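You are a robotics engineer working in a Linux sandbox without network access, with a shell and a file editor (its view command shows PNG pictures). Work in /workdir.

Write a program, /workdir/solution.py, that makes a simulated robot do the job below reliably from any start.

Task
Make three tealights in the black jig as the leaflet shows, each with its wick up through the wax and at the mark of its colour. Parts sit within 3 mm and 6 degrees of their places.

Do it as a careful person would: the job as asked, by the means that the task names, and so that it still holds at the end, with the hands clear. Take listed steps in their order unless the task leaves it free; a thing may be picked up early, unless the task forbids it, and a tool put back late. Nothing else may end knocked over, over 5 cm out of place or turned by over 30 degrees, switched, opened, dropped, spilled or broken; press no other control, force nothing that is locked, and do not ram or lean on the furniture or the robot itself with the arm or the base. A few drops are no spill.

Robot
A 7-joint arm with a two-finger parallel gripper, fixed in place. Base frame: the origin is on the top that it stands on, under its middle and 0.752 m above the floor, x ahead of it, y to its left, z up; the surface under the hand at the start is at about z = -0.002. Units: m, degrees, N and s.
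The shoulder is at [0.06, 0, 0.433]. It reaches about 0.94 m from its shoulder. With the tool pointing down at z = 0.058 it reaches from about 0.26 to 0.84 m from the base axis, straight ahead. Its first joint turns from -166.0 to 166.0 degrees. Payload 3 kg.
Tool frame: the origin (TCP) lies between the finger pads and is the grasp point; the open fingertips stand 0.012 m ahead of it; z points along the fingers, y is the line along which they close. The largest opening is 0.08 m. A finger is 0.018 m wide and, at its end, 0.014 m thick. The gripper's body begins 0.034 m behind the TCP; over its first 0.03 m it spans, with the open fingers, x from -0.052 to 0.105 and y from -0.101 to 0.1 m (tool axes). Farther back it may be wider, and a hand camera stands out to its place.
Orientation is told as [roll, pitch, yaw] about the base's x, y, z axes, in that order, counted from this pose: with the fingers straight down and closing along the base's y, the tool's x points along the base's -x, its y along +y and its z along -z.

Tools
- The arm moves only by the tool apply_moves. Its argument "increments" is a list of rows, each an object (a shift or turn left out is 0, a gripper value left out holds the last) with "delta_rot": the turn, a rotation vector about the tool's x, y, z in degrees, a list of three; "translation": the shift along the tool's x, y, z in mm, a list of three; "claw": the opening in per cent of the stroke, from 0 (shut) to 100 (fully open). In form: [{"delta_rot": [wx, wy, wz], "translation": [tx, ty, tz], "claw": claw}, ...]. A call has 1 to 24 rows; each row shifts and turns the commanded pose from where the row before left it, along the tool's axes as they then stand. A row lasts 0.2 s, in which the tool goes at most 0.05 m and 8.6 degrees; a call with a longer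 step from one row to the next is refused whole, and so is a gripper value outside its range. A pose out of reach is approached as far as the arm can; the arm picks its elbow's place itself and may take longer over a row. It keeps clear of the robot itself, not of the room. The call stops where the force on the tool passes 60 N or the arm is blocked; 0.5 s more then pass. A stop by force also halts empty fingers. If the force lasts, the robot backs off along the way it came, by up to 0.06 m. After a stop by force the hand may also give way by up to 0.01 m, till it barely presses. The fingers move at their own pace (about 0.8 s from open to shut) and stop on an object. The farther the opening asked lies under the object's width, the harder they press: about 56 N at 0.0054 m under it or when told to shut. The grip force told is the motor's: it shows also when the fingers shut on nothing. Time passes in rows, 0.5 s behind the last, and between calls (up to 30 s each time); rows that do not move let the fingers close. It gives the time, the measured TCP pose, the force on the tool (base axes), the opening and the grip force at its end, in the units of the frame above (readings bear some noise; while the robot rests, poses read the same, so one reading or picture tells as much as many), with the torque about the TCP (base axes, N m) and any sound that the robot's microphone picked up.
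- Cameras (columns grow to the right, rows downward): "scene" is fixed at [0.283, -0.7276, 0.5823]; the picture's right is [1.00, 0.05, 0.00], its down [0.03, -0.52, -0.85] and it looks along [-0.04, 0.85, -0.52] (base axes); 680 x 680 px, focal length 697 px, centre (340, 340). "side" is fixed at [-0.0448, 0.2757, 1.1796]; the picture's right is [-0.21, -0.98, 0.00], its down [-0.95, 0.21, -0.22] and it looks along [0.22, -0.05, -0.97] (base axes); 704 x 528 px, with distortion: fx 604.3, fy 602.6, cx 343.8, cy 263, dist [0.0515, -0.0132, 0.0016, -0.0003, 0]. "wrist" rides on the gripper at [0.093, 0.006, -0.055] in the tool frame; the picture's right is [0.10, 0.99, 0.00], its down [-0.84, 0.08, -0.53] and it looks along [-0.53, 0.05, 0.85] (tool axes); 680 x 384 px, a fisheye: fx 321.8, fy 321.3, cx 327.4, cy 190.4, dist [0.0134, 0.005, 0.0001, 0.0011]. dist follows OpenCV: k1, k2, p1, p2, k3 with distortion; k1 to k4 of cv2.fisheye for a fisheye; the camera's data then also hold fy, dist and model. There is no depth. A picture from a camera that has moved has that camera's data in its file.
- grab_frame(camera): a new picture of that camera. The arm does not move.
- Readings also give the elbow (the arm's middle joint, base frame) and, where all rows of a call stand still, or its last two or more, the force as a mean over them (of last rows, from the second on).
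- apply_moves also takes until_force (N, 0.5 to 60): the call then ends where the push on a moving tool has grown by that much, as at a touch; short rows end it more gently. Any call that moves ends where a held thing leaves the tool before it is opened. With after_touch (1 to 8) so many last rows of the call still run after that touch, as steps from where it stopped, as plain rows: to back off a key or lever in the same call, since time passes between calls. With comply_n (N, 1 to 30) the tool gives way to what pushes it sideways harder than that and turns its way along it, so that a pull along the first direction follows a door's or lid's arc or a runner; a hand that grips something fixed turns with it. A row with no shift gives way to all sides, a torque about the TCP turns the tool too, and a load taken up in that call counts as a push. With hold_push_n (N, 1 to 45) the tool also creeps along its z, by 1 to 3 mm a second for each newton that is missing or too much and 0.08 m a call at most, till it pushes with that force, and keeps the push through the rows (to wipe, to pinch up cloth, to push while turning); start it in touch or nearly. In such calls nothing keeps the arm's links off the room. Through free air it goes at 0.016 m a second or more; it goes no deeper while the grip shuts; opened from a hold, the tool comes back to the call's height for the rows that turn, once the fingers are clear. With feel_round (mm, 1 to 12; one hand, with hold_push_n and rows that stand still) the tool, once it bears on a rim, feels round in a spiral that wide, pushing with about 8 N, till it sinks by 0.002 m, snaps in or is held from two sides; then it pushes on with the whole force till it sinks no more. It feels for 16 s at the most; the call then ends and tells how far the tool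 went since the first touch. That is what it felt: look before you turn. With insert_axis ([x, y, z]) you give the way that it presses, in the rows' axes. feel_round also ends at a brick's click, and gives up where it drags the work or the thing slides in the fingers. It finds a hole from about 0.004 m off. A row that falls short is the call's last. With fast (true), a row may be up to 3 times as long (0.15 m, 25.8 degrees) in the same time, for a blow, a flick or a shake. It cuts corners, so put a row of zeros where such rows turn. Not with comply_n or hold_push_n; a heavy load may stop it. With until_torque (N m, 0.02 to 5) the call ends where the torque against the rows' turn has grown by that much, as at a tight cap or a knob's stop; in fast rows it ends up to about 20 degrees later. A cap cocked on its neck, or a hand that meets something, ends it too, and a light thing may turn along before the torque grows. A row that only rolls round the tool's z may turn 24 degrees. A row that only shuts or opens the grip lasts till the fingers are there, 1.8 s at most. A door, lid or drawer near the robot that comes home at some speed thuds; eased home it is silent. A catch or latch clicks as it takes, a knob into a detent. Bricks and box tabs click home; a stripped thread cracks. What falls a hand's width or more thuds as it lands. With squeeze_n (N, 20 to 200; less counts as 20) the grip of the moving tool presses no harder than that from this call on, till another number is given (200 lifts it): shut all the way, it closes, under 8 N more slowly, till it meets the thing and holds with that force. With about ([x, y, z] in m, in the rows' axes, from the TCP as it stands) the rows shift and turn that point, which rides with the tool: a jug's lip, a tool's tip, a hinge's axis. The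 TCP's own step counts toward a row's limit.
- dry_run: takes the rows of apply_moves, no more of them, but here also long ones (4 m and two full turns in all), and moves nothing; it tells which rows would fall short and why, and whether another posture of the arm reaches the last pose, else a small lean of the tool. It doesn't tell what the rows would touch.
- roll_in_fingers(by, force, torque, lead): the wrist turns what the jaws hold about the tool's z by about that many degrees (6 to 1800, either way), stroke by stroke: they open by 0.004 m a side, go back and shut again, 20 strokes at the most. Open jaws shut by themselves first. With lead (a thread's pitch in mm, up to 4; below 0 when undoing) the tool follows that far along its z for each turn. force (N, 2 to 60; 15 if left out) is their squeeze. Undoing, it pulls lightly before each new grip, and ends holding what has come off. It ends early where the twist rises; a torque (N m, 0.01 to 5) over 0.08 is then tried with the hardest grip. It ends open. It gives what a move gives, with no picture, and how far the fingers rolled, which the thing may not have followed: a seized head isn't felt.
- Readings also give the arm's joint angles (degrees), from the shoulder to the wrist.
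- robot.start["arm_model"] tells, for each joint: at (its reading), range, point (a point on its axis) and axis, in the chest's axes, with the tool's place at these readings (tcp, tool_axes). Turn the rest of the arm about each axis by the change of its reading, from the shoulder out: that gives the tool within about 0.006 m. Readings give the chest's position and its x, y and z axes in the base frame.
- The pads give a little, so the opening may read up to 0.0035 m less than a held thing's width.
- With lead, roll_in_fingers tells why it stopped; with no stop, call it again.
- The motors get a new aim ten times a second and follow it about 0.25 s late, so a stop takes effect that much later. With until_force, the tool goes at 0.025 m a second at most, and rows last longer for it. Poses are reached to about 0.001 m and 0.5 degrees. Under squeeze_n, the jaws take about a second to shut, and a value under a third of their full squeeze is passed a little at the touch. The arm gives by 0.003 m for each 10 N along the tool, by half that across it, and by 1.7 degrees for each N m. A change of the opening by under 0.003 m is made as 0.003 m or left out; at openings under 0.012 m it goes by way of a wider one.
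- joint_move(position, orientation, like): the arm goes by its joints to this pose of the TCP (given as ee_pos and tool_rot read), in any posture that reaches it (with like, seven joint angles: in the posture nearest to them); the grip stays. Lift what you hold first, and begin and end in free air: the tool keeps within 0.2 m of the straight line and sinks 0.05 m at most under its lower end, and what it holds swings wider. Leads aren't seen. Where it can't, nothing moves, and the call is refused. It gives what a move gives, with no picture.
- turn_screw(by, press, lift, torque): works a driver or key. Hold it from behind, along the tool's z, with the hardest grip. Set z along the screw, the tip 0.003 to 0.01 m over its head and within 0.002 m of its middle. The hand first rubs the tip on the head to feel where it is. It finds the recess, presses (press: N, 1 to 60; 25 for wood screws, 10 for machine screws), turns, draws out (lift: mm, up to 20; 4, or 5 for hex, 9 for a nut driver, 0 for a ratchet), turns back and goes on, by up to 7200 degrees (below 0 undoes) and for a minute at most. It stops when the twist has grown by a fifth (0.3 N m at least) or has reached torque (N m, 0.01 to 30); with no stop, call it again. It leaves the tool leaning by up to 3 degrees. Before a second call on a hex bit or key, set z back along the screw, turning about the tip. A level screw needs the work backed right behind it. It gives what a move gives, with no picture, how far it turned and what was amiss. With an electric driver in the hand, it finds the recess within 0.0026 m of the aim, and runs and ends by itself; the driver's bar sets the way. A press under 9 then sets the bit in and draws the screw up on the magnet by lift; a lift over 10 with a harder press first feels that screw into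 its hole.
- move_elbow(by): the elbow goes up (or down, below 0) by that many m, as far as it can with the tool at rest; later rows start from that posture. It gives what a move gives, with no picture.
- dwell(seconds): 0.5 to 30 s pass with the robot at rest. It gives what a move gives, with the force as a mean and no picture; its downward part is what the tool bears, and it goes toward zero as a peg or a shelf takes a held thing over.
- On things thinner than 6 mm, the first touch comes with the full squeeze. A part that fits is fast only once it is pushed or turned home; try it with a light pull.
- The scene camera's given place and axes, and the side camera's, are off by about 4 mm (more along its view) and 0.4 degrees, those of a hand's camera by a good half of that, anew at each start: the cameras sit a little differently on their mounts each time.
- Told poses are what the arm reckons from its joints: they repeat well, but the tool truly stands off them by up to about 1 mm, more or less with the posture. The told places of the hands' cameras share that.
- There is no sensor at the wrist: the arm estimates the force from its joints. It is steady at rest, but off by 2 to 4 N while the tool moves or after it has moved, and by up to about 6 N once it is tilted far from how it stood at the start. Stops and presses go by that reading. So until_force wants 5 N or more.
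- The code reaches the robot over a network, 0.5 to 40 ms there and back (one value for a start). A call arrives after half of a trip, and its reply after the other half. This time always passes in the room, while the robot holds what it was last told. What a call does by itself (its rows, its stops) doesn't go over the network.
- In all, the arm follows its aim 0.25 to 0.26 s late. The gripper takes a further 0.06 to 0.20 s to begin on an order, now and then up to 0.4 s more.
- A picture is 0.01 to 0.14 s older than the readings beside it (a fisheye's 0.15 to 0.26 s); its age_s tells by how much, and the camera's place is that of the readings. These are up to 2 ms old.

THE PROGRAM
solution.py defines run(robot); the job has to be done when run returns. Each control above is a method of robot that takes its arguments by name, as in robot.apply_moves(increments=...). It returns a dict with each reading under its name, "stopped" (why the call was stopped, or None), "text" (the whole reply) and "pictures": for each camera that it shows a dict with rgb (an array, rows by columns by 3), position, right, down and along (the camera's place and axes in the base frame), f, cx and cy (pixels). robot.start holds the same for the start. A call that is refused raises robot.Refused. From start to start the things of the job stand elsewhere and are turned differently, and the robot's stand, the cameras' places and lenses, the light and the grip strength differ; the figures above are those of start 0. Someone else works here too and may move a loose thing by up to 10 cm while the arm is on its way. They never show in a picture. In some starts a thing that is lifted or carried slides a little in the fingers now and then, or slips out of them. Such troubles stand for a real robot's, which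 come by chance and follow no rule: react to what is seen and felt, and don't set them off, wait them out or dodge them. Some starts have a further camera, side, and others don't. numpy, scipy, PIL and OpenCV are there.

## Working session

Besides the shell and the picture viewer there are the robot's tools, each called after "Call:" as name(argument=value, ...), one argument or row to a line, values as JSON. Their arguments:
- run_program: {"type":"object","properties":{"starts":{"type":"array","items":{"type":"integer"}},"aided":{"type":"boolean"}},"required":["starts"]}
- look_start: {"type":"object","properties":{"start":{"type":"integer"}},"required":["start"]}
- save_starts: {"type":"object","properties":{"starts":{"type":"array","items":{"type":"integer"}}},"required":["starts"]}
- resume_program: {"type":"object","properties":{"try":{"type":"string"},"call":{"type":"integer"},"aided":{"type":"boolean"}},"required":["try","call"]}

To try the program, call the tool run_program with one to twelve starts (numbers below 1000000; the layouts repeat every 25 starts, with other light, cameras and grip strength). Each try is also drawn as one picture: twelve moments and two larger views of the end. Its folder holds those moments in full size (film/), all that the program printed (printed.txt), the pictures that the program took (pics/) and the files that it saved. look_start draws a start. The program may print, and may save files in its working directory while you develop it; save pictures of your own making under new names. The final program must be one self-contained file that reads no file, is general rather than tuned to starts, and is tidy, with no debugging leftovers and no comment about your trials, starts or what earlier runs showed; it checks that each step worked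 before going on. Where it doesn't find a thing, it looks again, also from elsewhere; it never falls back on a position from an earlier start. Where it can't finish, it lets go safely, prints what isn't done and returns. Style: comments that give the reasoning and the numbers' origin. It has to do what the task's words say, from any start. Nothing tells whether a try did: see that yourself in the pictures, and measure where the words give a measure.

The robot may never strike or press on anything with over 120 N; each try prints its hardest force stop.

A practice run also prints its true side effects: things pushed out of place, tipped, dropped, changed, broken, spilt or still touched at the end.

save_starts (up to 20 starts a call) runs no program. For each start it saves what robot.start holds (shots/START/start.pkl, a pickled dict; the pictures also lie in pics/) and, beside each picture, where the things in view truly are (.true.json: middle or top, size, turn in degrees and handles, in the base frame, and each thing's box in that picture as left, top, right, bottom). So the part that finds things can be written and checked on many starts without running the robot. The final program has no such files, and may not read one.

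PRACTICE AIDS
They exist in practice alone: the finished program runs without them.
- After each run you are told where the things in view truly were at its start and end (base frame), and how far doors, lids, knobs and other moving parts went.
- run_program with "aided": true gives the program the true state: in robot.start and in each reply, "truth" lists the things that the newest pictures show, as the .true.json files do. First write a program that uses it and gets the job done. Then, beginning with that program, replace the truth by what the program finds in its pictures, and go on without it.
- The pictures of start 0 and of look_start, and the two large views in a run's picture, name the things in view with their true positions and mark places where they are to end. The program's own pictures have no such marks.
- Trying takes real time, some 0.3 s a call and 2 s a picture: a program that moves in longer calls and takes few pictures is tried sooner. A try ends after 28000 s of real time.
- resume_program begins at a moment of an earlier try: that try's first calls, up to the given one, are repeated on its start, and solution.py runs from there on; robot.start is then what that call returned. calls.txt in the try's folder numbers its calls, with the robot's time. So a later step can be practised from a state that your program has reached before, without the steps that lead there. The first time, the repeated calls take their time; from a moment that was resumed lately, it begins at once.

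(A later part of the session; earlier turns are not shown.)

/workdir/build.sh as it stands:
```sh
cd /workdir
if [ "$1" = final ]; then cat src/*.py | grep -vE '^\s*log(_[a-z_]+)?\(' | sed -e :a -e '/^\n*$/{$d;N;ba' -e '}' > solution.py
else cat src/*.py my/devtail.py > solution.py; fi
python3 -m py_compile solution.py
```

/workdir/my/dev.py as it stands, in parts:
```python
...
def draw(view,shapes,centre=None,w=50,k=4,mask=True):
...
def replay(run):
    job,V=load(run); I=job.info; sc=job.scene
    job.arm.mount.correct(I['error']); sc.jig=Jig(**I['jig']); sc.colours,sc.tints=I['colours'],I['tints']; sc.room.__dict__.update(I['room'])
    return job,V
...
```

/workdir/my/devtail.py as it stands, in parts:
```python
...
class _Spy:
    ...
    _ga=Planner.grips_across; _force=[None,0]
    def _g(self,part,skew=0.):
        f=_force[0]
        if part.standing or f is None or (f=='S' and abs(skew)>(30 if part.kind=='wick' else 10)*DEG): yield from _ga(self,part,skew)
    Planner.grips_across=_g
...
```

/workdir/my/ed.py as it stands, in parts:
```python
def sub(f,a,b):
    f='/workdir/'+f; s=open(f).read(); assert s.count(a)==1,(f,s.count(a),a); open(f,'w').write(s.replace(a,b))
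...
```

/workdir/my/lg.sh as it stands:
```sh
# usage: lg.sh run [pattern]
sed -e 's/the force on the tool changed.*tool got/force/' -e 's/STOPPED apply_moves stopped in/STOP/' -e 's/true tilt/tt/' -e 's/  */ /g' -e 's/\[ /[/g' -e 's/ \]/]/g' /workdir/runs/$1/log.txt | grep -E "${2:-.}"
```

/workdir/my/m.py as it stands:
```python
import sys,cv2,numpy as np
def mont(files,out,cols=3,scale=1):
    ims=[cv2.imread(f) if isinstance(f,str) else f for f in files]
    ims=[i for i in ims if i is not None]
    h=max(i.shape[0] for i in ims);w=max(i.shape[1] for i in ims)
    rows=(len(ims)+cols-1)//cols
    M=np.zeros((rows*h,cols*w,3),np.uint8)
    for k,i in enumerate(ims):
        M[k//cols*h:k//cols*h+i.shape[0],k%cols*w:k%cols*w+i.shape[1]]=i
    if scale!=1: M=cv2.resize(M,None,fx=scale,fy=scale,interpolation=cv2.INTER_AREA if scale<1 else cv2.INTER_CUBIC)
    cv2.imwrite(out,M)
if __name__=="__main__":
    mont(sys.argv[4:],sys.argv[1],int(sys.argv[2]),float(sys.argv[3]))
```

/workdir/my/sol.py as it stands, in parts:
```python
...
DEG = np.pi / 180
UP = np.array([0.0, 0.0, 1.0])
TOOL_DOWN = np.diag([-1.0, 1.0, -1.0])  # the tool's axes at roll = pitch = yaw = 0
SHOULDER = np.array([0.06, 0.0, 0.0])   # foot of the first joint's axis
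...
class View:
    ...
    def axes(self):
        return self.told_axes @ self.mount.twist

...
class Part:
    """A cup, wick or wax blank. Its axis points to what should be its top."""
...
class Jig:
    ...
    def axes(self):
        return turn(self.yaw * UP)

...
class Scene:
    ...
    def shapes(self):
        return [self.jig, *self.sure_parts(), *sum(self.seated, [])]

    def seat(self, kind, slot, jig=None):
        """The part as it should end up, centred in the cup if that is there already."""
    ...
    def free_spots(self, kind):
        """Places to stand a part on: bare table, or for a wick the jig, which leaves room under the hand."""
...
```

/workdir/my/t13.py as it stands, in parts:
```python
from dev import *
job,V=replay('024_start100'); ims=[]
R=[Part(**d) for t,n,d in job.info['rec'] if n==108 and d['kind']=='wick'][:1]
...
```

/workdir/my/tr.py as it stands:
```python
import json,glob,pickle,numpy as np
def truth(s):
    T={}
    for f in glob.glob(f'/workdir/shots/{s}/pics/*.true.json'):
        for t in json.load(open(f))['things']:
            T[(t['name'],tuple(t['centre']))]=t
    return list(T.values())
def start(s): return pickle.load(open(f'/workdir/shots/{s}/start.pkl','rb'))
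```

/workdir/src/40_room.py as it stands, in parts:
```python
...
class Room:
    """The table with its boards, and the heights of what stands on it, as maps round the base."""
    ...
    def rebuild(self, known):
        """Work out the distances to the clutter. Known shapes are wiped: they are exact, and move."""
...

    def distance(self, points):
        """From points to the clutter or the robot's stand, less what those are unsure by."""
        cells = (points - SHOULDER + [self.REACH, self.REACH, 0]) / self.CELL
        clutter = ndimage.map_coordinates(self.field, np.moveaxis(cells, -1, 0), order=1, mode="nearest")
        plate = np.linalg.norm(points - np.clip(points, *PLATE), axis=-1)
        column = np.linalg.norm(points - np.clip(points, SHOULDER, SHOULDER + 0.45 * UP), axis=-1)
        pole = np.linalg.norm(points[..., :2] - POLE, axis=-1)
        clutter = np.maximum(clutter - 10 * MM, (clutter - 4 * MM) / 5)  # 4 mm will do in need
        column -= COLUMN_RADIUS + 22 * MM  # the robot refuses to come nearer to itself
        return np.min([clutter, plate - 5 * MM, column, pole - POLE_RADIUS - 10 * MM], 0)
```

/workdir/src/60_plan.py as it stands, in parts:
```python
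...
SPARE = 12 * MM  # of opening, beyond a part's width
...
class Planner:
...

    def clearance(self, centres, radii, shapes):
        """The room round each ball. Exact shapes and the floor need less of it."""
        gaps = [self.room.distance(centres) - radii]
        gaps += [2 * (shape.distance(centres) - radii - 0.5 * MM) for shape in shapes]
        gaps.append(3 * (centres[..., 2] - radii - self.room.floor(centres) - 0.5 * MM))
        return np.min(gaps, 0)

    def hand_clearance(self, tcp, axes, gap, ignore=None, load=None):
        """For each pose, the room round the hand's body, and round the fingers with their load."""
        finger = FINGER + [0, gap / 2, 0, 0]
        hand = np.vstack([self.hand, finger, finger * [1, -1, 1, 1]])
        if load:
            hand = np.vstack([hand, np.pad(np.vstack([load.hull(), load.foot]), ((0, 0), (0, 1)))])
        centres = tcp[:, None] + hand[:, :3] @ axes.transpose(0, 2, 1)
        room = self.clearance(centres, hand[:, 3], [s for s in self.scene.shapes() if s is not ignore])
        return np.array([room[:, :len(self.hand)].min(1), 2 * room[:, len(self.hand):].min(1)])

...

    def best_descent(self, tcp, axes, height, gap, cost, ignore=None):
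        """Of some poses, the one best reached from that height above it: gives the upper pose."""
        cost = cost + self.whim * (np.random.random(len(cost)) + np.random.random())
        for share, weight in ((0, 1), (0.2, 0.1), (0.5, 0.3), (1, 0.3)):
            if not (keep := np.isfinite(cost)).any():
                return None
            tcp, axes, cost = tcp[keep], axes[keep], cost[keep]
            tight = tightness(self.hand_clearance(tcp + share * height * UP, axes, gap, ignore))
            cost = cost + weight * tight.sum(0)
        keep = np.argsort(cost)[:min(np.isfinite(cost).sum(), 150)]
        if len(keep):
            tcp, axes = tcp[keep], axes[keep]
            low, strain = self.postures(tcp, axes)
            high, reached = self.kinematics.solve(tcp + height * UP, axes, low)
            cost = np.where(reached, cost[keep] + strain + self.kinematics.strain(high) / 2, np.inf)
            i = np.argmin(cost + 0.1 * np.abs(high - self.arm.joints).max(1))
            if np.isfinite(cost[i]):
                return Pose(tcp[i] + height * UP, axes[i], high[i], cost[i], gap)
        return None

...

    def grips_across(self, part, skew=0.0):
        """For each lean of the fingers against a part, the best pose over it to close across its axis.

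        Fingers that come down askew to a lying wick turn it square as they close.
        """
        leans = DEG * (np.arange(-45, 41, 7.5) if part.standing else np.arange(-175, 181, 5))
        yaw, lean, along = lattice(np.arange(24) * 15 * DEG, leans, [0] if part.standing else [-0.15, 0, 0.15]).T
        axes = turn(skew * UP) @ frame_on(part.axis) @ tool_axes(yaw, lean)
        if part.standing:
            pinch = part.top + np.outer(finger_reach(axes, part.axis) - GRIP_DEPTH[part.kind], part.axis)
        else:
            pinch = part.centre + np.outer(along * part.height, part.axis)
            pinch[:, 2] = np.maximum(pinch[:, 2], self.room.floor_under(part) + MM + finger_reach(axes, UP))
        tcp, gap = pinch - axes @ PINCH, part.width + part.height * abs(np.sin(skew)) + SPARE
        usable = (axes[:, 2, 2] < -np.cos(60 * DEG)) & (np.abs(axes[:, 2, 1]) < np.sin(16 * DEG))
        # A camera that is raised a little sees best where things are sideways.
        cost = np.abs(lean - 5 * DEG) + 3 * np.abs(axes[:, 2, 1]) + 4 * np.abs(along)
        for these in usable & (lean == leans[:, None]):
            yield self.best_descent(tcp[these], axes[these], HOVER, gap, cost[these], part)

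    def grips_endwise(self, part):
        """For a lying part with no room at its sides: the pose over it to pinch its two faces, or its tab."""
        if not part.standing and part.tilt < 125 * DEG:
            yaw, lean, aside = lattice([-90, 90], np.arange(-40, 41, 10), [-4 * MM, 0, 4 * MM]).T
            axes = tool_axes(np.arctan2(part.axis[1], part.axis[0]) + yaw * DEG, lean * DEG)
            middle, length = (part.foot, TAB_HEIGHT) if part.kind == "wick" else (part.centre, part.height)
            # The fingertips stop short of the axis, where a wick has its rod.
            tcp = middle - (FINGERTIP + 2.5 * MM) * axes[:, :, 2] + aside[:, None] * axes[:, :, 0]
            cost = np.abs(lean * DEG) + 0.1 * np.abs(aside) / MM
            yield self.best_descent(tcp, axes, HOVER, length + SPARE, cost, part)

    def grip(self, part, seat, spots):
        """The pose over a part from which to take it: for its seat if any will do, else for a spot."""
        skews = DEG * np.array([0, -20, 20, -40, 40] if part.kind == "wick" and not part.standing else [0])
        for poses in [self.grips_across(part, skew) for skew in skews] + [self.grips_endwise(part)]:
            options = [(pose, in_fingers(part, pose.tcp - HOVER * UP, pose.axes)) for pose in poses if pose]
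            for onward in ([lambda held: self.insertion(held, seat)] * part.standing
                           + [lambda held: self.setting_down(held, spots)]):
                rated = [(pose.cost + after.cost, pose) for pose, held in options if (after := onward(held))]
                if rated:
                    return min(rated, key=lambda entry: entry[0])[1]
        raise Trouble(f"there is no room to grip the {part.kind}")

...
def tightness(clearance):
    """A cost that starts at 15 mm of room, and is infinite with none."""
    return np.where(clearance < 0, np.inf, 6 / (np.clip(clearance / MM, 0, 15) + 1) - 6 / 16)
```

View /workdir/my/a.png

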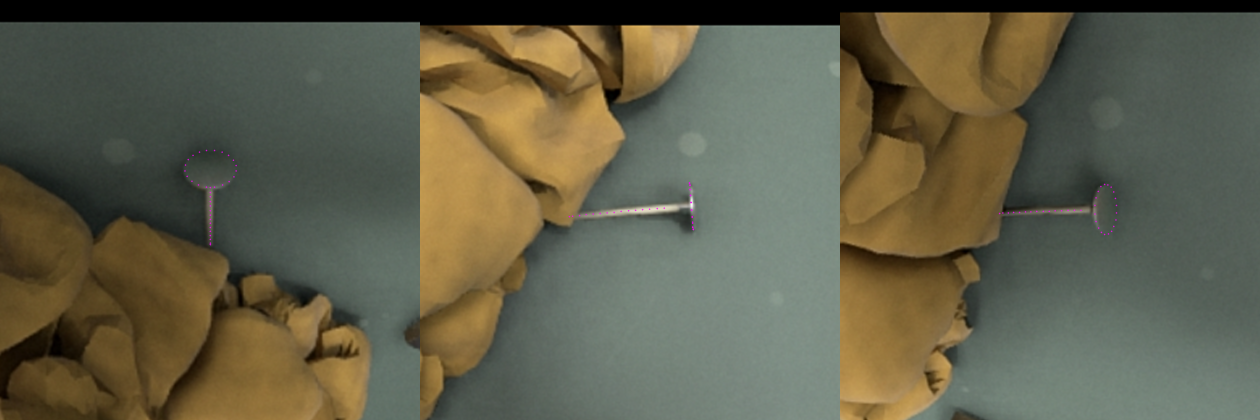

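```bash
cd /workdir/my && cat > e1.py <<'EOF'
from ed import *
sub('src/40_room.py','''    def distance(self, points):
        """From points to the clutter or the robot's stand, less what those are unsure by."""
        cells = (points - SHOULDER + [self.REACH, self.REACH, 0]) / self.CELL
        clutter = ndimage.map_coordinates(self.field, np.moveaxis(cells, -1, 0), order=1, mode="nearest")
''','''    def distance(self, points, leeway=0.0):
        """From points to the robot's stand or the clutter (shrunk by leeway), less what those are unsure by."""
        cells = np.moveaxis((points - SHOULDER + [self.REACH, self.REACH, 0]) / self.CELL, -1, 0)
        clutter = leeway + ndimage.map_coordinates(self.field, cells, order=1, mode="nearest")
''')
P='src/60_plan.py'
sub(P,'def clearance(self, centres, radii, shapes):','def clearance(self, centres, radii, shapes, leeway=0.0):')
sub(P,'[self.room.distance(centres) - radii]','[self.room.distance(centres, leeway) - radii]')
sub(P,'gap, ignore=None, load=None):','gap, ignore=None, leeway=0.0, load=None):')
sub(P,'if s is not ignore])','if s is not ignore], leeway)')
sub(P,'gap, cost, ignore=None):','gap, cost, ignore=None, leeway=0.0):')
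sub(P,'''            tight = tightness(self.hand_clearance(tcp + share * height * UP, axes, gap, ignore))
            cost = cost + weight * tight.sum(0)
''','''            room = self.hand_clearance(tcp + share * height * UP, axes, gap, ignore, (1 - share / 2) * leeway)
            cost = cost + weight * tightness(room).sum(0)
''')
sub(P,'def grips_across(self, part, skew=0.0):','def grips_across(self, part, skew, leeway):')
sub(P,'HOVER, gap, cost[these], part)','HOVER, gap, cost[these], part, leeway)')
sub(P,'def grips_endwise(self, part):','def grips_endwise(self, part, leeway):')
sub(P,'length + SPARE, cost, part)','length + SPARE, cost, part, leeway)')
sub(P,'''    def grip(self, part, seat, spots):
        """The pose over a part from which to take it: for its seat if any will do, else for a spot."""
        skews = DEG * np.array([0, -20, 20, -40, 40] if part.kind == "wick" and not part.standing else [0])
        for poses in [self.grips_across(part, skew) for skew in skews] + [self.grips_endwise(part)]:
''','''    def ways_to_grip(self, part):
        """Sets of poses over a part, the safest first.

        The map fattens the clutter by a cell or two, and a descent stops at a light touch,
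        so in need that much leeway is taken.
        """
        for leeway in (0, Room.CELL, 2 * Room.CELL):
            for skew in (0, -20, 20, -40, 40) if part.kind == "wick" and not part.standing else (0,):
                yield self.grips_across(part, skew * DEG, leeway)
            yield self.grips_endwise(part, leeway)

    def grip(self, part, seat, spots):
        """The pose over a part from which to take it: for its seat if any will do, else for a spot."""
        for poses in self.ways_to_grip(part):
''')
sub('my/devtail.py','def _g(self,part,skew=0.):','def _g(self,part,skew,leeway):')
sub('my/devtail.py','_ga(self,part,skew)','_ga(self,part,skew,leeway)')
EOF
python3 e1.py; cat t12.py; cat > t27.py <<'EOF'
from dev import *
job,V=replay('024_start100'); sc=job.scene
R=[Part(**d) for t,n,d in job.info['rec'] if n==108]
sc.loose=R; sc.room.rebuild(sc.shapes()); w=R[1]
for L in (0,.01,.02):
    for sk in (0,-20,20,-40,40):
        P=[p for p in job.planner.grips_across(w,sk*DEG,L) if p]
        print(L,sk,[(round(p.cost,1),Rotation.from_matrix(p.axes@TOOL_DOWN).as_euler('ZYX',degrees=True).round()) for p in P][:6])
t=time.time(); p=job.planner.grip(w,sc.seat('wick',2),sc.free_spots('wick')); print(p,time.time()-t)
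EOF
python3 t27.py
```

```text
from dev import *
# feasibility of fallen parts: t12.py kind tilt count seed runs...
np.set_printoptions(precision=3)
kind,tilt,N,seed=sys.argv[1],float(sys.argv[2]),int(sys.argv[3]),int(sys.argv[4])
RUNS=sys.argv[5:] or ['011_start10','011_start16','012_start0','012_start12','012_start2','012_start5','013_start1','013_start13','013_start20','013_start6','013_start9']+[f'014_start{s}' for s in (21,3,4,7,8,11)]+[f'017_start{s}' for s in (14,15,17,18,19,22,23,24)]
def setup(run,kind):
    job,V=replay(run); sc=job.scene; s=int(run.split('start')[1])
    seen=[Part(**d) for t,n,d in job.info['rec'] if t=='grip']
    parts=[]
    for p in seen:
        if sc.jig.distance(p.centre)>.03 and (p.kind!='wick' or p.match>.65) and not any(overlap(p,q) for q in parts): parts.append(p)
    lv=KINDS.index(kind)
    for slot in range(3):
        for k in KINDS[:lv+(slot!=1)]: sc.seated[slot].append(replace(sc.seat(k,slot),match=1,evidence=1))
    sc.loose=[replace(p,match=1,evidence=1) for p in parts if KINDS.index(p.kind)>lv]
    sc.room.rebuild(sc.shapes())
    return job,[p for p in parts if p.kind==kind]
def scatter(job,homes,rng):
    sc=job.scene
    while True:
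        h=homes[rng.integers(len(homes))]; u=rng.choice([0,0,rng.random()/4])
        c=h.centre*(1-u)+sc.jig.centre*u+rng.normal(0,.025,3)
        ax=np.cos(tilt*DEG)*UP+np.sin(tilt*DEG)*heading(np.array(rng.random()*6.283))
        p=replace(h,centre=c,axis=ax,match=1,evidence=1,colour=sc.seat(kind,1).colour)
        fl=sc.room.floor(p.hull())
        if fl.max()!=fl.min(): continue
        p.centre[2]+=fl[0]-p.hull()[:,2].min()
        if min(s.distance(p.hull()).min() for s in sc.shapes())<.002 or sc.room.distance(p.hull()).min()<0.002 or not sc.room.on_table[sc.room.index(p.centre,sc.room.FINE)]: continue
        return p
def ang(r): return Rotation.from_matrix(r.axes@TOOL_DOWN).as_euler('ZYX',degrees=True).round()[:2].astype(int).tolist()
def chain(job,p):
    sc,pl=job.scene,job.planner; base=list(sc.loose); seat=sc.seat(kind,1); out=[]
    try:
        for step in range(5):
            sc.loose=base+[p]
            try: over=pl.grip(p,seat,sc.free_spots(kind))
            except Trouble: return False,out+['NOGRIP']
            held=in_fingers(p,over.tcp-HOVER*UP,over.axes); sc.loose=base
            out.append(('E' if endwise(held) else '')+str(ang(over)[1]))
            if p.tilt<50*DEG and pl.insertion(held,seat): return True,out
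            down=pl.setting_down(held,sc.free_spots(kind))
            if not down: return False,out+['NODOWN']
            p=held.carried(down.axes,down.tcp-HOVER*UP); t=p.tilt/DEG; z=p.hull()[:,2].min()
            out.append(f'down{ang(down)[1]}/t{t:.0f}')
            t2=(0 if t<14 else 99) if kind=='wick' else (0 if t<45 else 90 if t<115 else 180)
            p.axis=np.cos(t2*DEG)*UP+np.sin(t2*DEG)*unit(p.axis*[1,1,0]); p.centre[2]+=z-p.hull()[:,2].min()
        return False,out+['LOOP']
    finally: sc.loose=base
if __name__=='__main__':
  ok=n=0;t0=time.time()
  for run in RUNS:
    job,homes=setup(run,kind)
    if not homes: continue
    for i in range(N):
        rng=np.random.default_rng([seed,i,int(run.split('start')[1])])
        p=scatter(job,homes,rng); r,out=chain(job,p); ok+=r;n+=1; sc=job.scene
        if not r or len(out)>3 or os.environ.get('V'): print(run,i,p.centre,f'dir {np.degrees(np.arctan2(p.axis[1],p.axis[0])):.0f} room {sc.room.distance(p.centre[None])[0]*1e3:.0f} shape {min(s.distance(p.centre) for s in sc.shapes())*1e3:.0f}',out,flush=True)
  print(kind,tilt,ok,'/',n,f'{(time.time()-t0)/n:.1f}s each')
0 0 []
0 -20 []
0 20 []
0 -40 []
0 40 []
0.01 0 []
0.01 -20 []
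0.01 20 []
0.01 -40 []
0.01 40 []
0.02 0 []
0.02 -20 [(np.float64(11.1), array([-163.,   37.,   -0.])), (np.float64(6.7), array([-163.,   42.,   -0.])), (np.float64(7.0), array([-163.,   47.,   -0.])), (np.float64(7.7), array([-163.,   52.,   -0.])), (np.float64(8.5), array([-163.,   57.,   -0.]))]
0.02 20 []
0.02 -40 [(np.float64(5.9), array([ -3., -12.,  -0.])), (np.float64(6.2), array([177.,  42.,   0.])), (np.float64(5.9), array([177.,  47.,   0.])), (np.float64(6.2), array([177.,  52.,   0.]))]
0.02 40 []
Pose(tcp=array([0.449, 0.293, 0.058]), axes=array([[ 0.714,  0.293,  0.635],
       [ 0.219, -0.956,  0.195],
       [ 0.665,  0.   , -0.747]]), joints=array([ 0.068,  0.757,  0.51 ,  2.337, -2.598,  0.737, -0.542]), cost=np.float64(6.709791752520382), gap=np.float64(0.029455504544693718)) 0.8694071769714355
```

```bash
cd /workdir && sh build.sh && cd my && timeout 280 python3 t12.py wick 99 6 1 | tail -12; timeout 280 python3 t12.py wax 90 4 1 | tail -12
```

```text
011_start10 5 [0.445 0.513 0.002] dir 40 room 53 shape 123 ['-6', 'down-15/t93', '-19', 'down75/t5', '0']
011_start16 3 [ 0.467 -0.183  0.011] dir -94 room 27 shape 152 ['-11', 'down-20/t90', '-14', 'down75/t10', '30']
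011_start16 5 [ 0.425 -0.144  0.011] dir -73 room 76 shape 153 ['4', 'down-5/t90', '-14', 'down75/t10', '30']
013_start1 1 [0.596 0.288 0.003] dir -110 room 98 shape 51 ['16', 'down25/t90', '6', 'down15/t90', '-14', 'down75/t10', '8']
013_start1 4 [0.613 0.304 0.003] dir -57 room 96 shape 71 ['16', 'down25/t90', '-14', 'down75/t10', '8']
013_start13 0 [ 0.575  0.251 -0.004] dir -159 room 163 shape 67 ['19', 'down10/t90', '54', 'down-40/t5', '8']
012_start0 0 [ 0.233 -0.134  0.028] dir 152 room 87 shape 287 ['25', 'down25/t90', '55', 'down-25/t10', '-8']
012_start12 3 [ 0.243 -0.13   0.027] dir 152 room 96 shape 173 ['25', 'down25/t90', '-25', 'down55/t10', '0']
012_start5 1 [0.244 0.026 0.025] dir -174 room 94 shape 173 ['30', 'down30/t90', '-20', 'down55/t15', '0']
013_start20 2 [0.231 0.221 0.017] dir -97 room 91 shape 84 ['25', 'down25/t90', '-15', 'down55/t20', '0']
013_start6 0 [0.228 0.191 0.023] dir -138 room 85 shape 225 ['35', 'down35/t90', '-5', 'down60/t25', '8']
013_start6 1 [0.183 0.159 0.023] dir 142 room 51 shape 274 ['NOGRIP']
013_start9 2 [ 0.194 -0.123  0.024] dir 106 room 57 shape 236 ['E40', 'down0/t90', '50', 'down-30/t10', '0']
014_start3 1 [0.699 0.512 0.025] dir 104 room 197 shape 332 ['E-20', 'down30/t90', '50', 'down-25/t15', '0']
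```

Call:
run_program(
  starts=[100,205,206,207,208,209,210,211],
)

```text
start 100: the program ran to its end; ended at 609 s after 426 calls; force stops 0; side effects: none; picture: runs/025_start100/film.png
truly, at the start (base frame, m): wicking jig middle [0.264, 0.207, 0.011], turned 163.0 degrees; steel candle cup middle [0.251, 0.623, 0.021], turned 148.0 degrees; waxed wick middle [0.133, 0.401, 0.019], turned 68.0 degrees; red wax blank middle [0.391, 0.435, 0.019], turned -86.0 degrees; steel candle cup middle [0.437, -0.058, 0.021], turned -163.0 degrees; waxed wick middle [0.296, 0.585, 0.029], turned 73.0 degrees; yellow wax blank middle [0.225, -0.101, 0.019], turned -10.0 degrees; steel candle cup middle [0.323, -0.194, 0.021], turned 44.0 degrees; waxed wick middle [0.382, 0.487, 0.029], turned -120.0 degrees; green wax blank middle [0.391, 0.652, 0.019], turned -132.0 degrees; yellow t-shirt middle [0.57, 0.302, 0.043], its own corners (two of the hem, then the upper outer ends) [[0.472, 0.341, -0.001], [0.503, 0.324, -0.001], [0.474, 0.26, 0.028], [0.475, 0.274, 0.001]], the middle of its top edge [0.629, 0.282, 0.076], 12% lying open; tealight leaflet middle [0.581, -0.1, 0.13], turned -87.0 degrees; wax blank board middle [0.312, -0.077, 0.003], turned -84.0 degrees
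truly, at the end (base frame, m): wicking jig middle [0.264, 0.207, 0.011], turned 163.0 degrees; steel candle cup middle [0.19, 0.221, 0.026], turned -71.0 degrees; waxed wick middle [0.19, 0.221, 0.037], turned 40.0 degrees; red wax blank middle [0.333, 0.177, 0.027], turned 110.0 degrees; steel candle cup middle [0.333, 0.177, 0.026], turned 136.0 degrees; waxed wick middle [0.263, 0.199, 0.037], turned 73.0 degrees; yellow wax blank middle [0.262, 0.199, 0.027], turned 61.0 degrees; steel candle cup middle [0.262, 0.199, 0.026], turned 150.0 degrees; waxed wick middle [0.333, 0.177, 0.037], turned 45.0 degrees; green wax blank middle [0.19, 0.22, 0.027], turned 17.0 degrees; yellow t-shirt middle [0.57, 0.302, 0.043], its own corners (two of the hem, then the upper outer ends) [[0.472, 0.341, -0.001], [0.503, 0.324, -0.001], [0.474, 0.26, 0.028], [0.475, 0.274, 0.001]], the middle of its top edge [0.629, 0.282, 0.076], 12% lying open; cup and wick board middle [0.314, 0.537, 0.003], turned -86.0 degrees
All three tealights are made.

start 205: the program ran to its end; ended at 614 s after 446 calls; force stops 0; side effects: none; picture: runs/025_start205/film.png
truly, at the start (base frame, m): wicking jig middle [0.325, 0.226, 0.01], turned 154.0 degrees; steel candle cup middle [0.106, 0.547, 0.009], turned -35.0 degrees; waxed wick middle [0.159, 0.479, 0.028], turned 35.0 degrees; red wax blank middle [0.226, 0.053, 0.019], turned -116.0 degrees; steel candle cup middle [0.389, 0.635, 0.02], turned -93.0 degrees; waxed wick middle [0.32, 0.534, 0.028], turned -82.0 degrees; yellow wax blank middle [0.27, -0.08, 0.019], turned 48.0 degrees; steel candle cup middle [0.403, 0.008, 0.02], turned -66.0 degrees; waxed wick middle [0.391, 0.475, 0.028],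 turned -127.0 degrees; green wax blank middle [0.249, 0.67, 0.019], turned -141.0 degrees; tealight leaflet middle [0.585, 0.001, 0.13], turned -85.0 degrees; yellow t-shirt middle [0.558, 0.356, 0.043], its own corners (two of the hem, then the upper outer ends) [[0.457, 0.39, -0.001], [0.49, 0.375, -0.001], [0.465, 0.308, 0.028], [0.465, 0.322, 0.002]], the middle of its top edge [0.618, 0.34, 0.076], 12% lying open; wax blank board middle [0.287, -0.015, 0.003], turned -85.0 degrees
truly, at the end (base frame, m): wicking jig middle [0.325, 0.226, 0.01], turned 154.0 degrees; steel candle cup middle [0.382, 0.19, 0.023], turned -70.0 degrees; waxed wick middle [0.263, 0.249, 0.032], turned -145.0 degrees; red wax blank middle [0.382, 0.19, 0.024], turned -13.0 degrees; steel candle cup middle [0.262, 0.248, 0.023], turned 90.0 degrees; waxed wick middle [0.322, 0.219, 0.032], turned -127.0 degrees; yellow wax blank middle [0.321, 0.219, 0.024], turned 108.0 degrees; steel candle cup middle [0.322, 0.219, 0.023], turned 129.0 degrees; waxed wick middle [0.382, 0.19, 0.032], turned 82.0 degrees; green wax blank middle [0.263, 0.249, 0.024], turned 69.0 degrees; yellow t-shirt middle [0.558, 0.356, 0.043], its own corners (two of the hem, then the upper outer ends) [[0.457, 0.39, -0.001], [0.49, 0.375, -0.001], [0.465, 0.308, 0.028], [0.465, 0.322, 0.002]], the middle of its top edge [0.618, 0.34, 0.076], 12% lying open; tealight leaflet middle [0.585, 0.001, 0.13], turned -85.0 degrees; wax blank board middle [0.287, -0.015, 0.003], turned -85.0 degrees
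All three tealights are made.

start 206: the program ran to its end; ended at 540 s after 418 calls; force stops 0; side effects: none; picture: runs/025_start206/film.png
truly, at the start (base frame, m): wicking jig middle [0.291, 0.459, 0.007], turned -26.0 degrees; steel candle cup middle [0.21, 0.781, 0.018], turned 21.0 degrees; waxed wick middle [0.189, 0.677, 0.025], turned 41.0 degrees; red wax blank middle [0.279, 0.301, 0.016], turned -78.0 degrees; steel candle cup middle [0.32, 0.627, 0.018], turned 132.0 degrees; waxed wick middle [0.29, 0.742, 0.025], turned 131.0 degrees; yellow wax blank middle [0.367, 0.111, 0.016], turned -95.0 degrees; steel candle cup middle [0.455, 0.593, 0.014], turned 157.0 degrees; waxed wick middle [0.381, 0.64, 0.025], turned 16.0 degrees; green wax blank middle [0.213, 0.143, 0.016], turned 47.0 degrees; mould half middle [0.029, 0.695, 0.044], turned -102.0 degrees; wax blank board middle [0.291, 0.193, 0.001], turned -101.0 degrees
truly, at the end (base frame, m): wicking jig middle [0.291, 0.459, 0.007], turned -26.0 degrees; steel candle cup middle [0.294, 0.465, 0.021], turned -177.0 degrees; waxed wick middle [0.354, 0.436, 0.03], turned 25.0 degrees; red wax blank middle [0.235, 0.495, 0.022], turned -30.0 degrees; steel candle cup middle [0.235, 0.495, 0.021], turned 130.0 degrees; waxed wick middle [0.235, 0.494, 0.03], turned 12.0 degrees; yellow wax blank middle [0.293, 0.465, 0.022], turned -45.0 degrees; steel candle cup middle [0.354, 0.436, 0.021], turned 79.0 degrees; waxed wick middle [0.294, 0.465, 0.03], turned -136.0 degrees; green wax blank middle [0.354, 0.436, 0.022], turned 61.0 degrees; wax blank board middle [0.291, 0.193, 0.001], turned -101.0 degrees
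All three tealights are made.

start 207: the program ran to its end; ended at 565 s after 413 calls; force stops 0; side effects: none; picture: runs/025_start207/film.png
truly, at the start (base frame, m): wicking jig middle [0.303, 0.385, 0.003], turned -168.0 degrees; steel candle cup middle [0.194, 0.683, 0.014], turned -3.0 degrees; waxed wick middle [0.253, 0.625, 0.021], turned 94.0 degrees; red wax blank middle [0.237, 0.083, 0.012], turned 7.0 degrees; steel candle cup middle [0.413, 0.019, 0.014], turned -48.0 degrees; waxed wick middle [0.373, 0.756, 0.021], turned -1.0 degrees; yellow wax blank middle [0.312, 0.74, 0.012], turned -136.0 degrees; steel candle cup middle [0.445, 0.599, 0.014], turned -124.0 degrees; waxed wick middle [0.39, 0.649, 0.021], turned 75.0 degrees; green wax blank middle [0.235, 0.147, 0.012], turned 106.0 degrees; yellow t-shirt middle [0.591, 0.388, 0.037], its own corners (two of the hem, then the upper outer ends) [[0.498, 0.439, -0.007], [0.527, 0.418, -0.007], [0.49, 0.358, 0.022], [0.493, 0.371, -0.005]], the middle of its top edge [0.647, 0.361, 0.07], 12% lying open; tealight leaflet middle [0.553, -0.034, 0.124], turned -96.0 degrees; wax blank board middle [0.299, 0.061, -0.003], turned -93.0 degrees
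truly, at the end (base frame, m): wicking jig middle [0.303, 0.385, 0.003], turned -168.0 degrees; steel candle cup middle [0.24, 0.363, 0.017], turned 171.0 degrees; waxed wick middle [0.369, 0.391, 0.025], turned 18.0 degrees; red wax blank middle [0.368, 0.392, 0.017], turned -23.0 degrees; steel candle cup middle [0.369, 0.391, 0.017], turned -78.0 degrees; waxed wick middle [0.24, 0.364, 0.025], turned 163.0 degrees; yellow wax blank middle [0.305, 0.378, 0.017], turned -140.0 degrees; steel candle cup middle [0.305, 0.378, 0.017], turned -54.0 degrees; waxed wick middle [0.305, 0.378, 0.025], turned 110.0 degrees; green wax blank middle [0.241, 0.364, 0.017], turned 120.0 degrees; wax blank board middle [0.299, 0.061, -0.003], turned -93.0 degrees
All three tealights are made.

start 208: the program ran to its end; ended at 536 s after 403 calls; force stops 0; side effects: none; picture: runs/025_start208/film.png
truly, at the start (base frame, m): wicking jig middle [0.363, -0.002, 0.004], turned -56.0 degrees; steel candle cup middle [0.582, 0.332, 0.015], turned 42.0 degrees; waxed wick middle [0.455, 0.248, 0.023], turned -110.0 degrees; red wax blank middle [0.274, -0.119, 0.013], turned -70.0 degrees; steel candle cup middle [0.728, 0.235, 0.015], turned -31.0 degrees; waxed wick middle [0.551, 0.252, 0.023], turned -154.0 degrees; yellow wax blank middle [0.566, 0.169, 0.013], turned -104.0 degrees; steel candle cup middle [0.267, -0.193, 0.015], turned -129.0 degrees; waxed wick middle [0.572, 0.209, 0.023], turned -39.0 degrees; green wax blank middle [0.183, -0.223, 0.013], turned 56.0 degrees; cup and wick board middle [0.561, 0.218, -0.003], turned -131.0 degrees
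truly, at the end (base frame, m): wicking jig middle [0.363, -0.002, 0.004], turned -56.0 degrees; steel candle cup middle [0.328, 0.062, 0.019], turned 91.0 degrees; waxed wick middle [0.328, 0.062, 0.029], turned -79.0 degrees; red wax blank middle [0.328, 0.062, 0.02], turned 19.0 degrees; steel candle cup middle [0.41, -0.058, 0.019], turned 8.0 degrees; waxed wick middle [0.41, -0.058, 0.029], turned 158.0 degrees; yellow wax blank middle [0.37, 0.002, 0.02], turned -90.0 degrees; steel candle cup middle [0.369, 0.002, 0.019], turned -72.0 degrees; waxed wick middle [0.369, 0.002, 0.029], turned -39.0 degrees; green wax blank middle [0.41, -0.058, 0.02], turned 69.0 degrees; yellow t-shirt middle [0.64, -0.143, 0.037], its own corners (two of the hem, then the upper outer ends) [[0.589, -0.05, -0.007], [0.602, -0.083, -0.007], [0.539, -0.114, 0.022], [0.549, -0.104, -0.005]], the middle of its top edge [0.672, -0.196, 0.07], 12% lying open; cup and wick board middle [0.561, 0.218, -0.003], turned -131.0 degrees
All three tealights are made.

start 209: the program ran to its end; ended at 577 s after 433 calls; force stops 0; side effects: none; picture: runs/025_start209/film.png
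truly, at the start (base frame, m): wicking jig middle [0.44, 0.138, 0.009], turned 62.0 degrees; steel candle cup middle [0.609, 0.27, 0.019], turned 45.0 degrees; waxed wick middle [0.583, 0.339, 0.017], turned 112.0 degrees; red wax blank middle [0.201, -0.193, 0.017], turned -5.0 degrees; steel candle cup middle [0.312, 0.022, 0.019], turned 93.0 degrees; waxed wick middle [0.686, 0.24, 0.027], turned 138.0 degrees; yellow wax blank middle [0.81, 0.266, 0.017], turned 177.0 degrees; steel candle cup middle [0.357, -0.063, 0.019], turned 86.0 degrees; waxed wick middle [0.738, 0.076, 0.027], turned -76.0 degrees; green wax blank middle [0.612, 0.177, 0.017], turned 0.0 degrees; yellow t-shirt middle [0.728, -0.106, 0.041], its own corners (two of the hem, then the upper outer ends) [[0.696, -0.005, -0.003], [0.703, -0.04, -0.003], [0.634, -0.059, 0.026], [0.646, -0.051, -0.001]], the middle of its top edge [0.749, -0.165, 0.074], 12% lying open; cup and wick board middle [0.718, 0.229, 0.001], turned -143.0 degrees; wax blank board middle [0.29, -0.119, 0.001], turned -143.0 degrees; tealight leaflet middle [0.43, -0.355, 0.128], turned -137.0 degrees
truly, at the end (base frame, m): wicking jig middle [0.44, 0.137, 0.009], turned 62.0 degrees; steel candle cup middle [0.432, 0.141, 0.024], turned 136.0 degrees; waxed wick middle [0.432, 0.142, 0.034], turned 171.0 degrees; red wax blank middle [0.398, 0.077, 0.025], turned 69.0 degrees; steel candle cup middle [0.467, 0.206, 0.024], turned -177.0 degrees; waxed wick middle [0.399, 0.077, 0.034], turned -103.0 degrees; yellow wax blank middle [0.432, 0.141, 0.025], turned -100.0 degrees; steel candle cup middle [0.398, 0.076, 0.024], turned -95.0 degrees; waxed wick middle [0.468, 0.205, 0.034], turned 75.0 degrees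; green wax blank middle [0.467, 0.205, 0.025], turned 46.0 degrees; mould half middle [0.274, 0.341, 0.044], turned 24.0 degrees; wax blank board middle [0.29, -0.119, 0.001], turned -143.0 degrees
Pocket 2: the wax has been moved.
All three tealights are made.

start 210: the program ran to its end; ended at 591 s after 446 calls; force stops 0; side effects: none; picture: runs/025_start210/film.png
truly, at the start (base frame, m): wicking jig middle [0.332, 0.312, 0.01], turned -118.0 degrees; steel candle cup middle [0.198, 0.018, 0.02], turned 58.0 degrees; waxed wick middle [0.262, 0.497, 0.017], turned -125.0 degrees; red wax blank middle [0.249, 0.763, 0.018], turned 96.0 degrees; steel candle cup middle [0.31, 0.482, 0.017], turned -125.0 degrees; waxed wick middle [0.373, 0.592, 0.027], turned 28.0 degrees; yellow wax blank middle [0.374, 0.699, 0.018], turned -67.0 degrees; steel candle cup middle [0.33, 0.024, 0.02], turned 100.0 degrees; waxed wick middle [0.424, 0.537, 0.027], turned -98.0 degrees; green wax blank middle [0.3, 0.161, 0.018], turned -22.0 degrees; yellow t-shirt middle [0.574, 0.365, 0.043], its own corners (two of the hem, then the upper outer ends) [[0.482, 0.419, -0.001], [0.511, 0.397, -0.001], [0.473, 0.338, 0.028], [0.476, 0.351, 0.001]], the middle of its top edge [0.63, 0.337, 0.076], 12% lying open; cup and wick board middle [0.32, 0.624, 0.003], turned -114.0 degrees
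truly, at the end (base frame, m): wicking jig middle [0.332, 0.313, 0.01], turned -118.0 degrees; steel candle cup middle [0.339, 0.309, 0.024], turned 161.0 degrees; waxed wick middle [0.371, 0.369, 0.033], turned 134.0 degrees; red wax blank middle [0.371, 0.369, 0.024], turned -114.0 degrees; steel candle cup middle [0.307, 0.248, 0.024], turned 110.0 degrees; waxed wick middle [0.339, 0.309, 0.033], turned -96.0 degrees; yellow wax blank middle [0.338, 0.309, 0.024], turned 68.0 degrees; steel candle cup middle [0.371, 0.37, 0.024], turned 129.0 degrees; waxed wick middle [0.307, 0.248, 0.033], turned 34.0 degrees; green wax blank middle [0.307, 0.248, 0.024], turned -109.0 degrees; wax blank board middle [0.276, 0.057, 0.003], turned -98.0 degrees; yellow t-shirt middle [0.574, 0.365, 0.043], its own corners (two of the hem, then the upper outer ends) [[0.482, 0.419, -0.001], [0.511, 0.397, -0.001], [0.473, 0.338, 0.028], [0.476, 0.351, 0.001]], the middle of its top edge [0.63, 0.337, 0.076], 12% lying open
Pocket 2: the cup can't be reached.
All three tealights are made.

start 211: the program ran to its end; ended at 1513 s after 987 calls; force stops 0; side effects: none; picture: runs/025_start211/film.png
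truly, at the start (base frame, m): wicking jig middle [0.458, -0.032, 0.006], turned -58.0 degrees; steel candle cup middle [0.538, 0.299, 0.005], turned 156.0 degrees; waxed wick middle [0.532, 0.224, 0.024], turned -92.0 degrees; red wax blank middle [0.274, -0.106, 0.015], turned 21.0 degrees; steel candle cup middle [0.648, 0.209, 0.017], turned 180.0 degrees; waxed wick middle [0.694, 0.109, 0.024], turned 104.0 degrees; yellow wax blank middle [0.725, 0.153, 0.015], turned 44.0 degrees; steel candle cup middle [0.23, -0.236, 0.017], turned -121.0 degrees; waxed wick middle [0.631, 0.007, 0.024], turned 46.0 degrees; green wax blank middle [0.307, -0.303, 0.015], turned -170.0 degrees; yellow t-shirt middle [0.637, -0.193, 0.04], its own corners (two of the hem, then the upper outer ends) [[0.598, -0.094, -0.004], [0.608, -0.129, -0.004], [0.541, -0.152, 0.025], [0.552, -0.143, -0.002]], the middle of its top edge [0.663, -0.25, 0.073], 12% lying open; wax blank board middle [0.221, -0.225, 0.0], turned -137.0 degrees; tealight leaflet middle [0.355, -0.469, 0.127], turned -137.0 degrees
truly, at the end (base frame, m): wicking jig middle [0.458, -0.032, 0.006], turned -58.0 degrees; steel candle cup middle [0.429, 0.029, 0.02], turned -79.0 degrees; waxed wick middle [0.499, -0.085, 0.029], turned -135.0 degrees; red wax blank middle [0.429, 0.03, 0.034], turned 126.0 degrees; steel candle cup middle [0.5, -0.085, 0.02], turned -143.0 degrees; waxed wick middle [0.465, -0.028, 0.029], turned 39.0 degrees; yellow wax blank middle [0.725, 0.153, 0.015], turned 44.0 degrees; steel candle cup middle [0.464, -0.028, 0.02], turned -47.0 degrees; waxed wick middle [0.429, 0.03, 0.029], turned -143.0 degrees; green wax blank middle [0.307, -0.303, 0.015], turned -170.0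 degrees; wax blank board middle [0.221, -0.225, 0.0], turned -137.0 degrees; tealight leaflet middle [0.355, -0.469, 0.127], turned -137.0 degrees
Pocket 1: no cup was found that can be gripped.
Pocket 1: no cup was found that can be gripped.
Pocket 1: no cup was found that can be gripped.
Pocket 1: no cup was found that can be gripped.
Pocket 1: no cup was found that can be gripped.
Pocket 1: no cup was found that can be gripped.
Pocket 1: no cup was found that can be gripped.
Pocket 1: no cup was found that can be gripped.
Pocket 1: no cup was found that can be gripped.
CRASH e(slot)
    ~~~~~~~~~~~~^^^^^^
  File "solution.py", line 1940, in _a
    if _tries[k]>10: raise RuntimeError('dev abort')
                     ^^^^^^^^^^^^^^^^^^^^^^^^^^^^^^^
RuntimeError: dev abort
```

```bash
cd /workdir && sh my/lg.sh 025_start211 | awk '/advance wax 0/{f=1} f' | grep -v ' b[0-9]* ' | cut -c1-190 | head -60; sh my/lg.sh 025_start210 'REFUSED|TROUBLE|grip pose' | cut -c1-330 | head -12
```

```text
[284 p100] == advance wax 0
[292 p103] update [273.9 -106. 16.] 0.14 [101, 102, 103]
[292 p103] grip red wax [273.5 -104.9 16.3] tilt 0.0 m0.84 ev84 
[292 p103] grip pose [274.7 -105.5 76.7] [-30. 15. 0.] [-29. 23. 2. 168. 1. 4. 2.] cost 0.36
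[295 p104] pre red wax [273.8 -105.3 16.2] tilt 0.0 m0.84 ev84 
[298 p104] gap 33.099999999999994 34.22837627961057 [-0.1 -0.1 0.4]
[300 p105] held moved [-0.8 0.2 0.4] -0.7 red wax [274.9 -106.3 60.8] tilt 0.4 m0.83 ev60 
[300 p105] insert pose [429.3 29.7 88.2] [75. 15.5 0.] [33. 28. -23. 152. -20. 10. -44.] cost 0.46
[303 p106] held moved [-0.1 0. 0.] 0.2 red wax [428.8 29.4 71.9] tilt 0.1 m0.83 ev60 
[303 p106] sight jig [-0.8 -0.5 0.7] 0.79
[303 p106] sight cup [-0.2 -0.1 0.] 0.71
[305 p107] sight jig [-0.2 -1.3 0.6] 0.78
[305 p107] sight cup [-0. -0.2 0.] 0.59
[306 p107] down 41.3 [0.3 0.5 0.4] True
[307 p107] down 38.3 [0.1 -0.2 -0.5] True
[308 p107] down 21.3 [0.4 -0.4 1.] True
[309 p107] STOP row 8: force [0.2, 0.4, -0.3]
[309 p107] down 9.4 [0.6 0.8 6.3] False
[318 p110] check 0 off [0.6 0.4 0.7] cup [429.2 29. 20.3] tilt 0.2 m0.41 ev18 
[318 p110] check 0 off [-0. -0.1 -0.1] wick [428.6 28.5 28.1] tilt 0.0 m0.00 ev-5 
[318 p110] check 0 off [0.7 0.6 12.5] red wax [429.3 29.2 33.1] tilt 2.2 m0.27 ev2 
[318 p110] == advance cup 0
[329 p113] update [238.9 -415.6 16.] 0.14 [111, 112, 113]
[339 p117] update [238.9 -415.6 16.] 0.25 [115, 116, 117]
[346 p120] update [60. -210.3 11.] 0.14 [118, 119, 120]
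[354 p123] update [166.3 -499.6 10.9] 0.14 [121, 122, 123]
[361 p126] update [377. -266.5 21.7] 0.14 [124, 125, 126]
[368 p129] update [429.2 28.6 -6.2] 0.2 [127, 128, 129]
[374 p132] update [609.2 28.6 -6.2] 0.2 [130, 131, 132]
[383 p135] update [249.2 28.6 -6.2] 0.2 [133, 134, 135]
[391 p138] update [429.2 -151.4 -6.2] 0.2 [136, 137, 138]
[398 p141] update [429.2 208.6 -6.2] 0.2 [139, 140, 141]
[404 p144] update [609.2 208.6 -6.2] 0.2 [142, 143, 144]
[411 p147] update [249.2 -151.4 -6.2] 0.2 [145, 146, 147]
[422 p150] update [249.2 208.6 -6.2] 0.2 [148, 149, 150]
[432 p153] update [429.2 388.6 -6.2] 0.2 [151, 152, 153]
[440 p156] update [789.2 28.6 -6.2] 0.2 [154, 155, 156]
[448 p159] update [69.2 -151.4 -6.2] 0.2 [157, 158, 159]
[454 p162] update [269.8 -114. 10.8] 0.14 [160, 161, 162]
[460 p165] update [249.2 -331.4 -6.2] 0.2 [163, 164, 165]
[469 p168] update [371.7 -232.1 12.6] 0.14 [166, 167, 168]
[482 p172] update [371.7 -232.1 12.6] 0.25 [170, 171, 172]
[491 p175] update [216.4 -71.1 13.1] 0.14 [173, 174, 175]
[500 p178] update [423.8 -271.1 15.8] 0.14 [176, 177, 178]
[510 p181] update [346.6 -197. 8.7] 0.14 [179, 180, 181]
[519 p184] update [609.2 -331.4 -6.2] 0.2 [182, 183, 184]
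[519 p184] b-0 cup [421.4 -260.2 13.5] tilt 83.8 m0.21 ev-3 
[525 p186] update [540.3 -373. 11.9] 0.14 [185, 186]
[533 p189] update [609.2 388.6 -6.2] 0.2 [187, 188, 189]
[541 p192] update [789.2 -151.4 -6.2] 0.2 [190, 191, 192]
[548 p195] update [789.2 208.6 -6.2] 0.2 [193, 194, 195]
[562 p198] update [69.2 -331.4 -6.2] 0.2 [196, 197, 198]
[573 p201] update [134.9 -557.9 23.1] 0.14 [199, 200, 201]
[588 p204] update [789.2 388.6 -6.2] 0.2 [202, 203, 204]
[596 p207] update [684.9 539.9 24.1] 0.14 [205, 206, 207]
[604 p211] update [684.9 539.9 24.1] 0.25 [209, 210, 211]
[614 p214] update [631.4 587.6 24.5] 0.14 [212, 213, 214]
[628 p217] update [-110.8 -151.4 -6.2] 0.2 [215, 216, 217]
[643 p220] update [609.2 568.6 -6.2] 0.2 [218, 219, 220]
[660 p223] update [-110.8 -331.4 -6.2] 0.2 [221, 222, 223]
[96 p42] grip pose [331.4 24.2 79.4] [0. 7.5 0.] [3. 24. 2. 167. 1. -3. 4.] cost 0.15
[137 p52] grip pose [201.4 16.4 80.5] [-29.9 37.6 -0.7] [-17. 24. 12. 170. 25. 24. -1.] cost 2.03
[138 p52] REFUSED joint_move it found no way there; nothing moved {'position': [0.20138460813624898, 0.01641855304833271, 0.08053369106650574], 'orientation': [-0.6863057320118351, 37.64362803023116, -29.85104102649343], 'like': [-16.882750739475252, 23.8164283068458, 12.072786468350133, 169.99999999999997, 25.280522345910946, 2
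[140 p52] REFUSED joint_move it found no way there; nothing moved {'position': [0.20138460813624898, 0.01641855304833271, 0.08053369106650574], 'orientation': [-0.6863057320118351, 37.64362803023116, -29.85104102649343], 'like': [-16.882750739475252, 23.8164283068458, 12.072786468350133, 169.99999999999997, 25.280522345910946, 2
[142 p52] REFUSED joint_move it found no way there; nothing moved {'position': [0.20138460813624898, 0.01641855304833271, 0.08053369106650574], 'orientation': [-0.6863057320118351, 37.64362803023116, -29.85104102649343], 'like': [-16.882750739475252, 23.8164283068458, 12.072786468350133, 169.99999999999997, 25.280522345910946, 2
[144 p52] REFUSED joint_move it found no way there; nothing moved {'position': [0.20138460813624898, 0.01641855304833271, 0.08053369106650574], 'orientation': [-0.6863057320118351, 37.64362803023116, -29.85104102649343], 'like': [-16.882750739475252, 23.8164283068458, 12.072786468350133, 169.99999999999997, 25.280522345910946, 2
[144 p52] TROUBLE the cup can't be reached
[151 p55] grip pose [200.3 18.7 80.8] [-162.8 -30.3 0.4] [-24. 25. 17. 170. -54. 24. -148.] cost 1.74
[187 p65] grip pose [307. 475.8 75.1] [65.6 -22.6 -0.] [59. 42. 3. 135. 0. -20. -5.] cost 0.31
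[223 p75] grip pose [262.4 496.4 81.] [135. 0. 0.] [68. 38. -0. 126. 0. 17. -67.] cost 0.09
[256 p85] grip pose [373.4 592.3 93.7] [108.7 -0.2 0.] [62. 50. 0. 95. 0. 34. -47.] cost 0.09
[290 p95] grip pose [423.2 536.8 92.1] [165. 0. 0.] [56. 48. -0. 101. -0. 31. -109.] cost 0.09
```

```bash
cd /workdir && grep -E '^\[309' runs/025_start211/log.txt; sed -n 308,313p runs/025_start211/calls.txt | cut -c1-250; cd my; cat > t13.py <<'EOF'
from dev import *
job,V=replay('025_start211'); ims=[]
R=[Part(**d) for t,n,d in job.info['rec'] if n==110]
for N in (107,108,109,110):
    ims.append(np.vstack([cv2.resize(draw(V[N],r,R[0].centre,70,5,0),(380,380),interpolation=cv2.INTER_AREA) for r in ([],R[2:3])]))
cv2.imwrite('a.png',np.hstack(ims))
EOF
python3 t13.py
```

```text
[309 p107] STOPPED apply_moves stopped in row 8: the force on the tool changed by as much as was asked; the commanded pose now lies on the row's line, as far along as the tool got [0.2, 0.4, -0.3]
[309 p107] down 9.4 [0.6 0.8 6.3] False
308 413.2 s apply_moves
309 415.3 s apply_moves
310 416.4 s apply_moves
311 418.1 s apply_moves
312 421.5 s apply_moves
313 423.2 s joint_move
```

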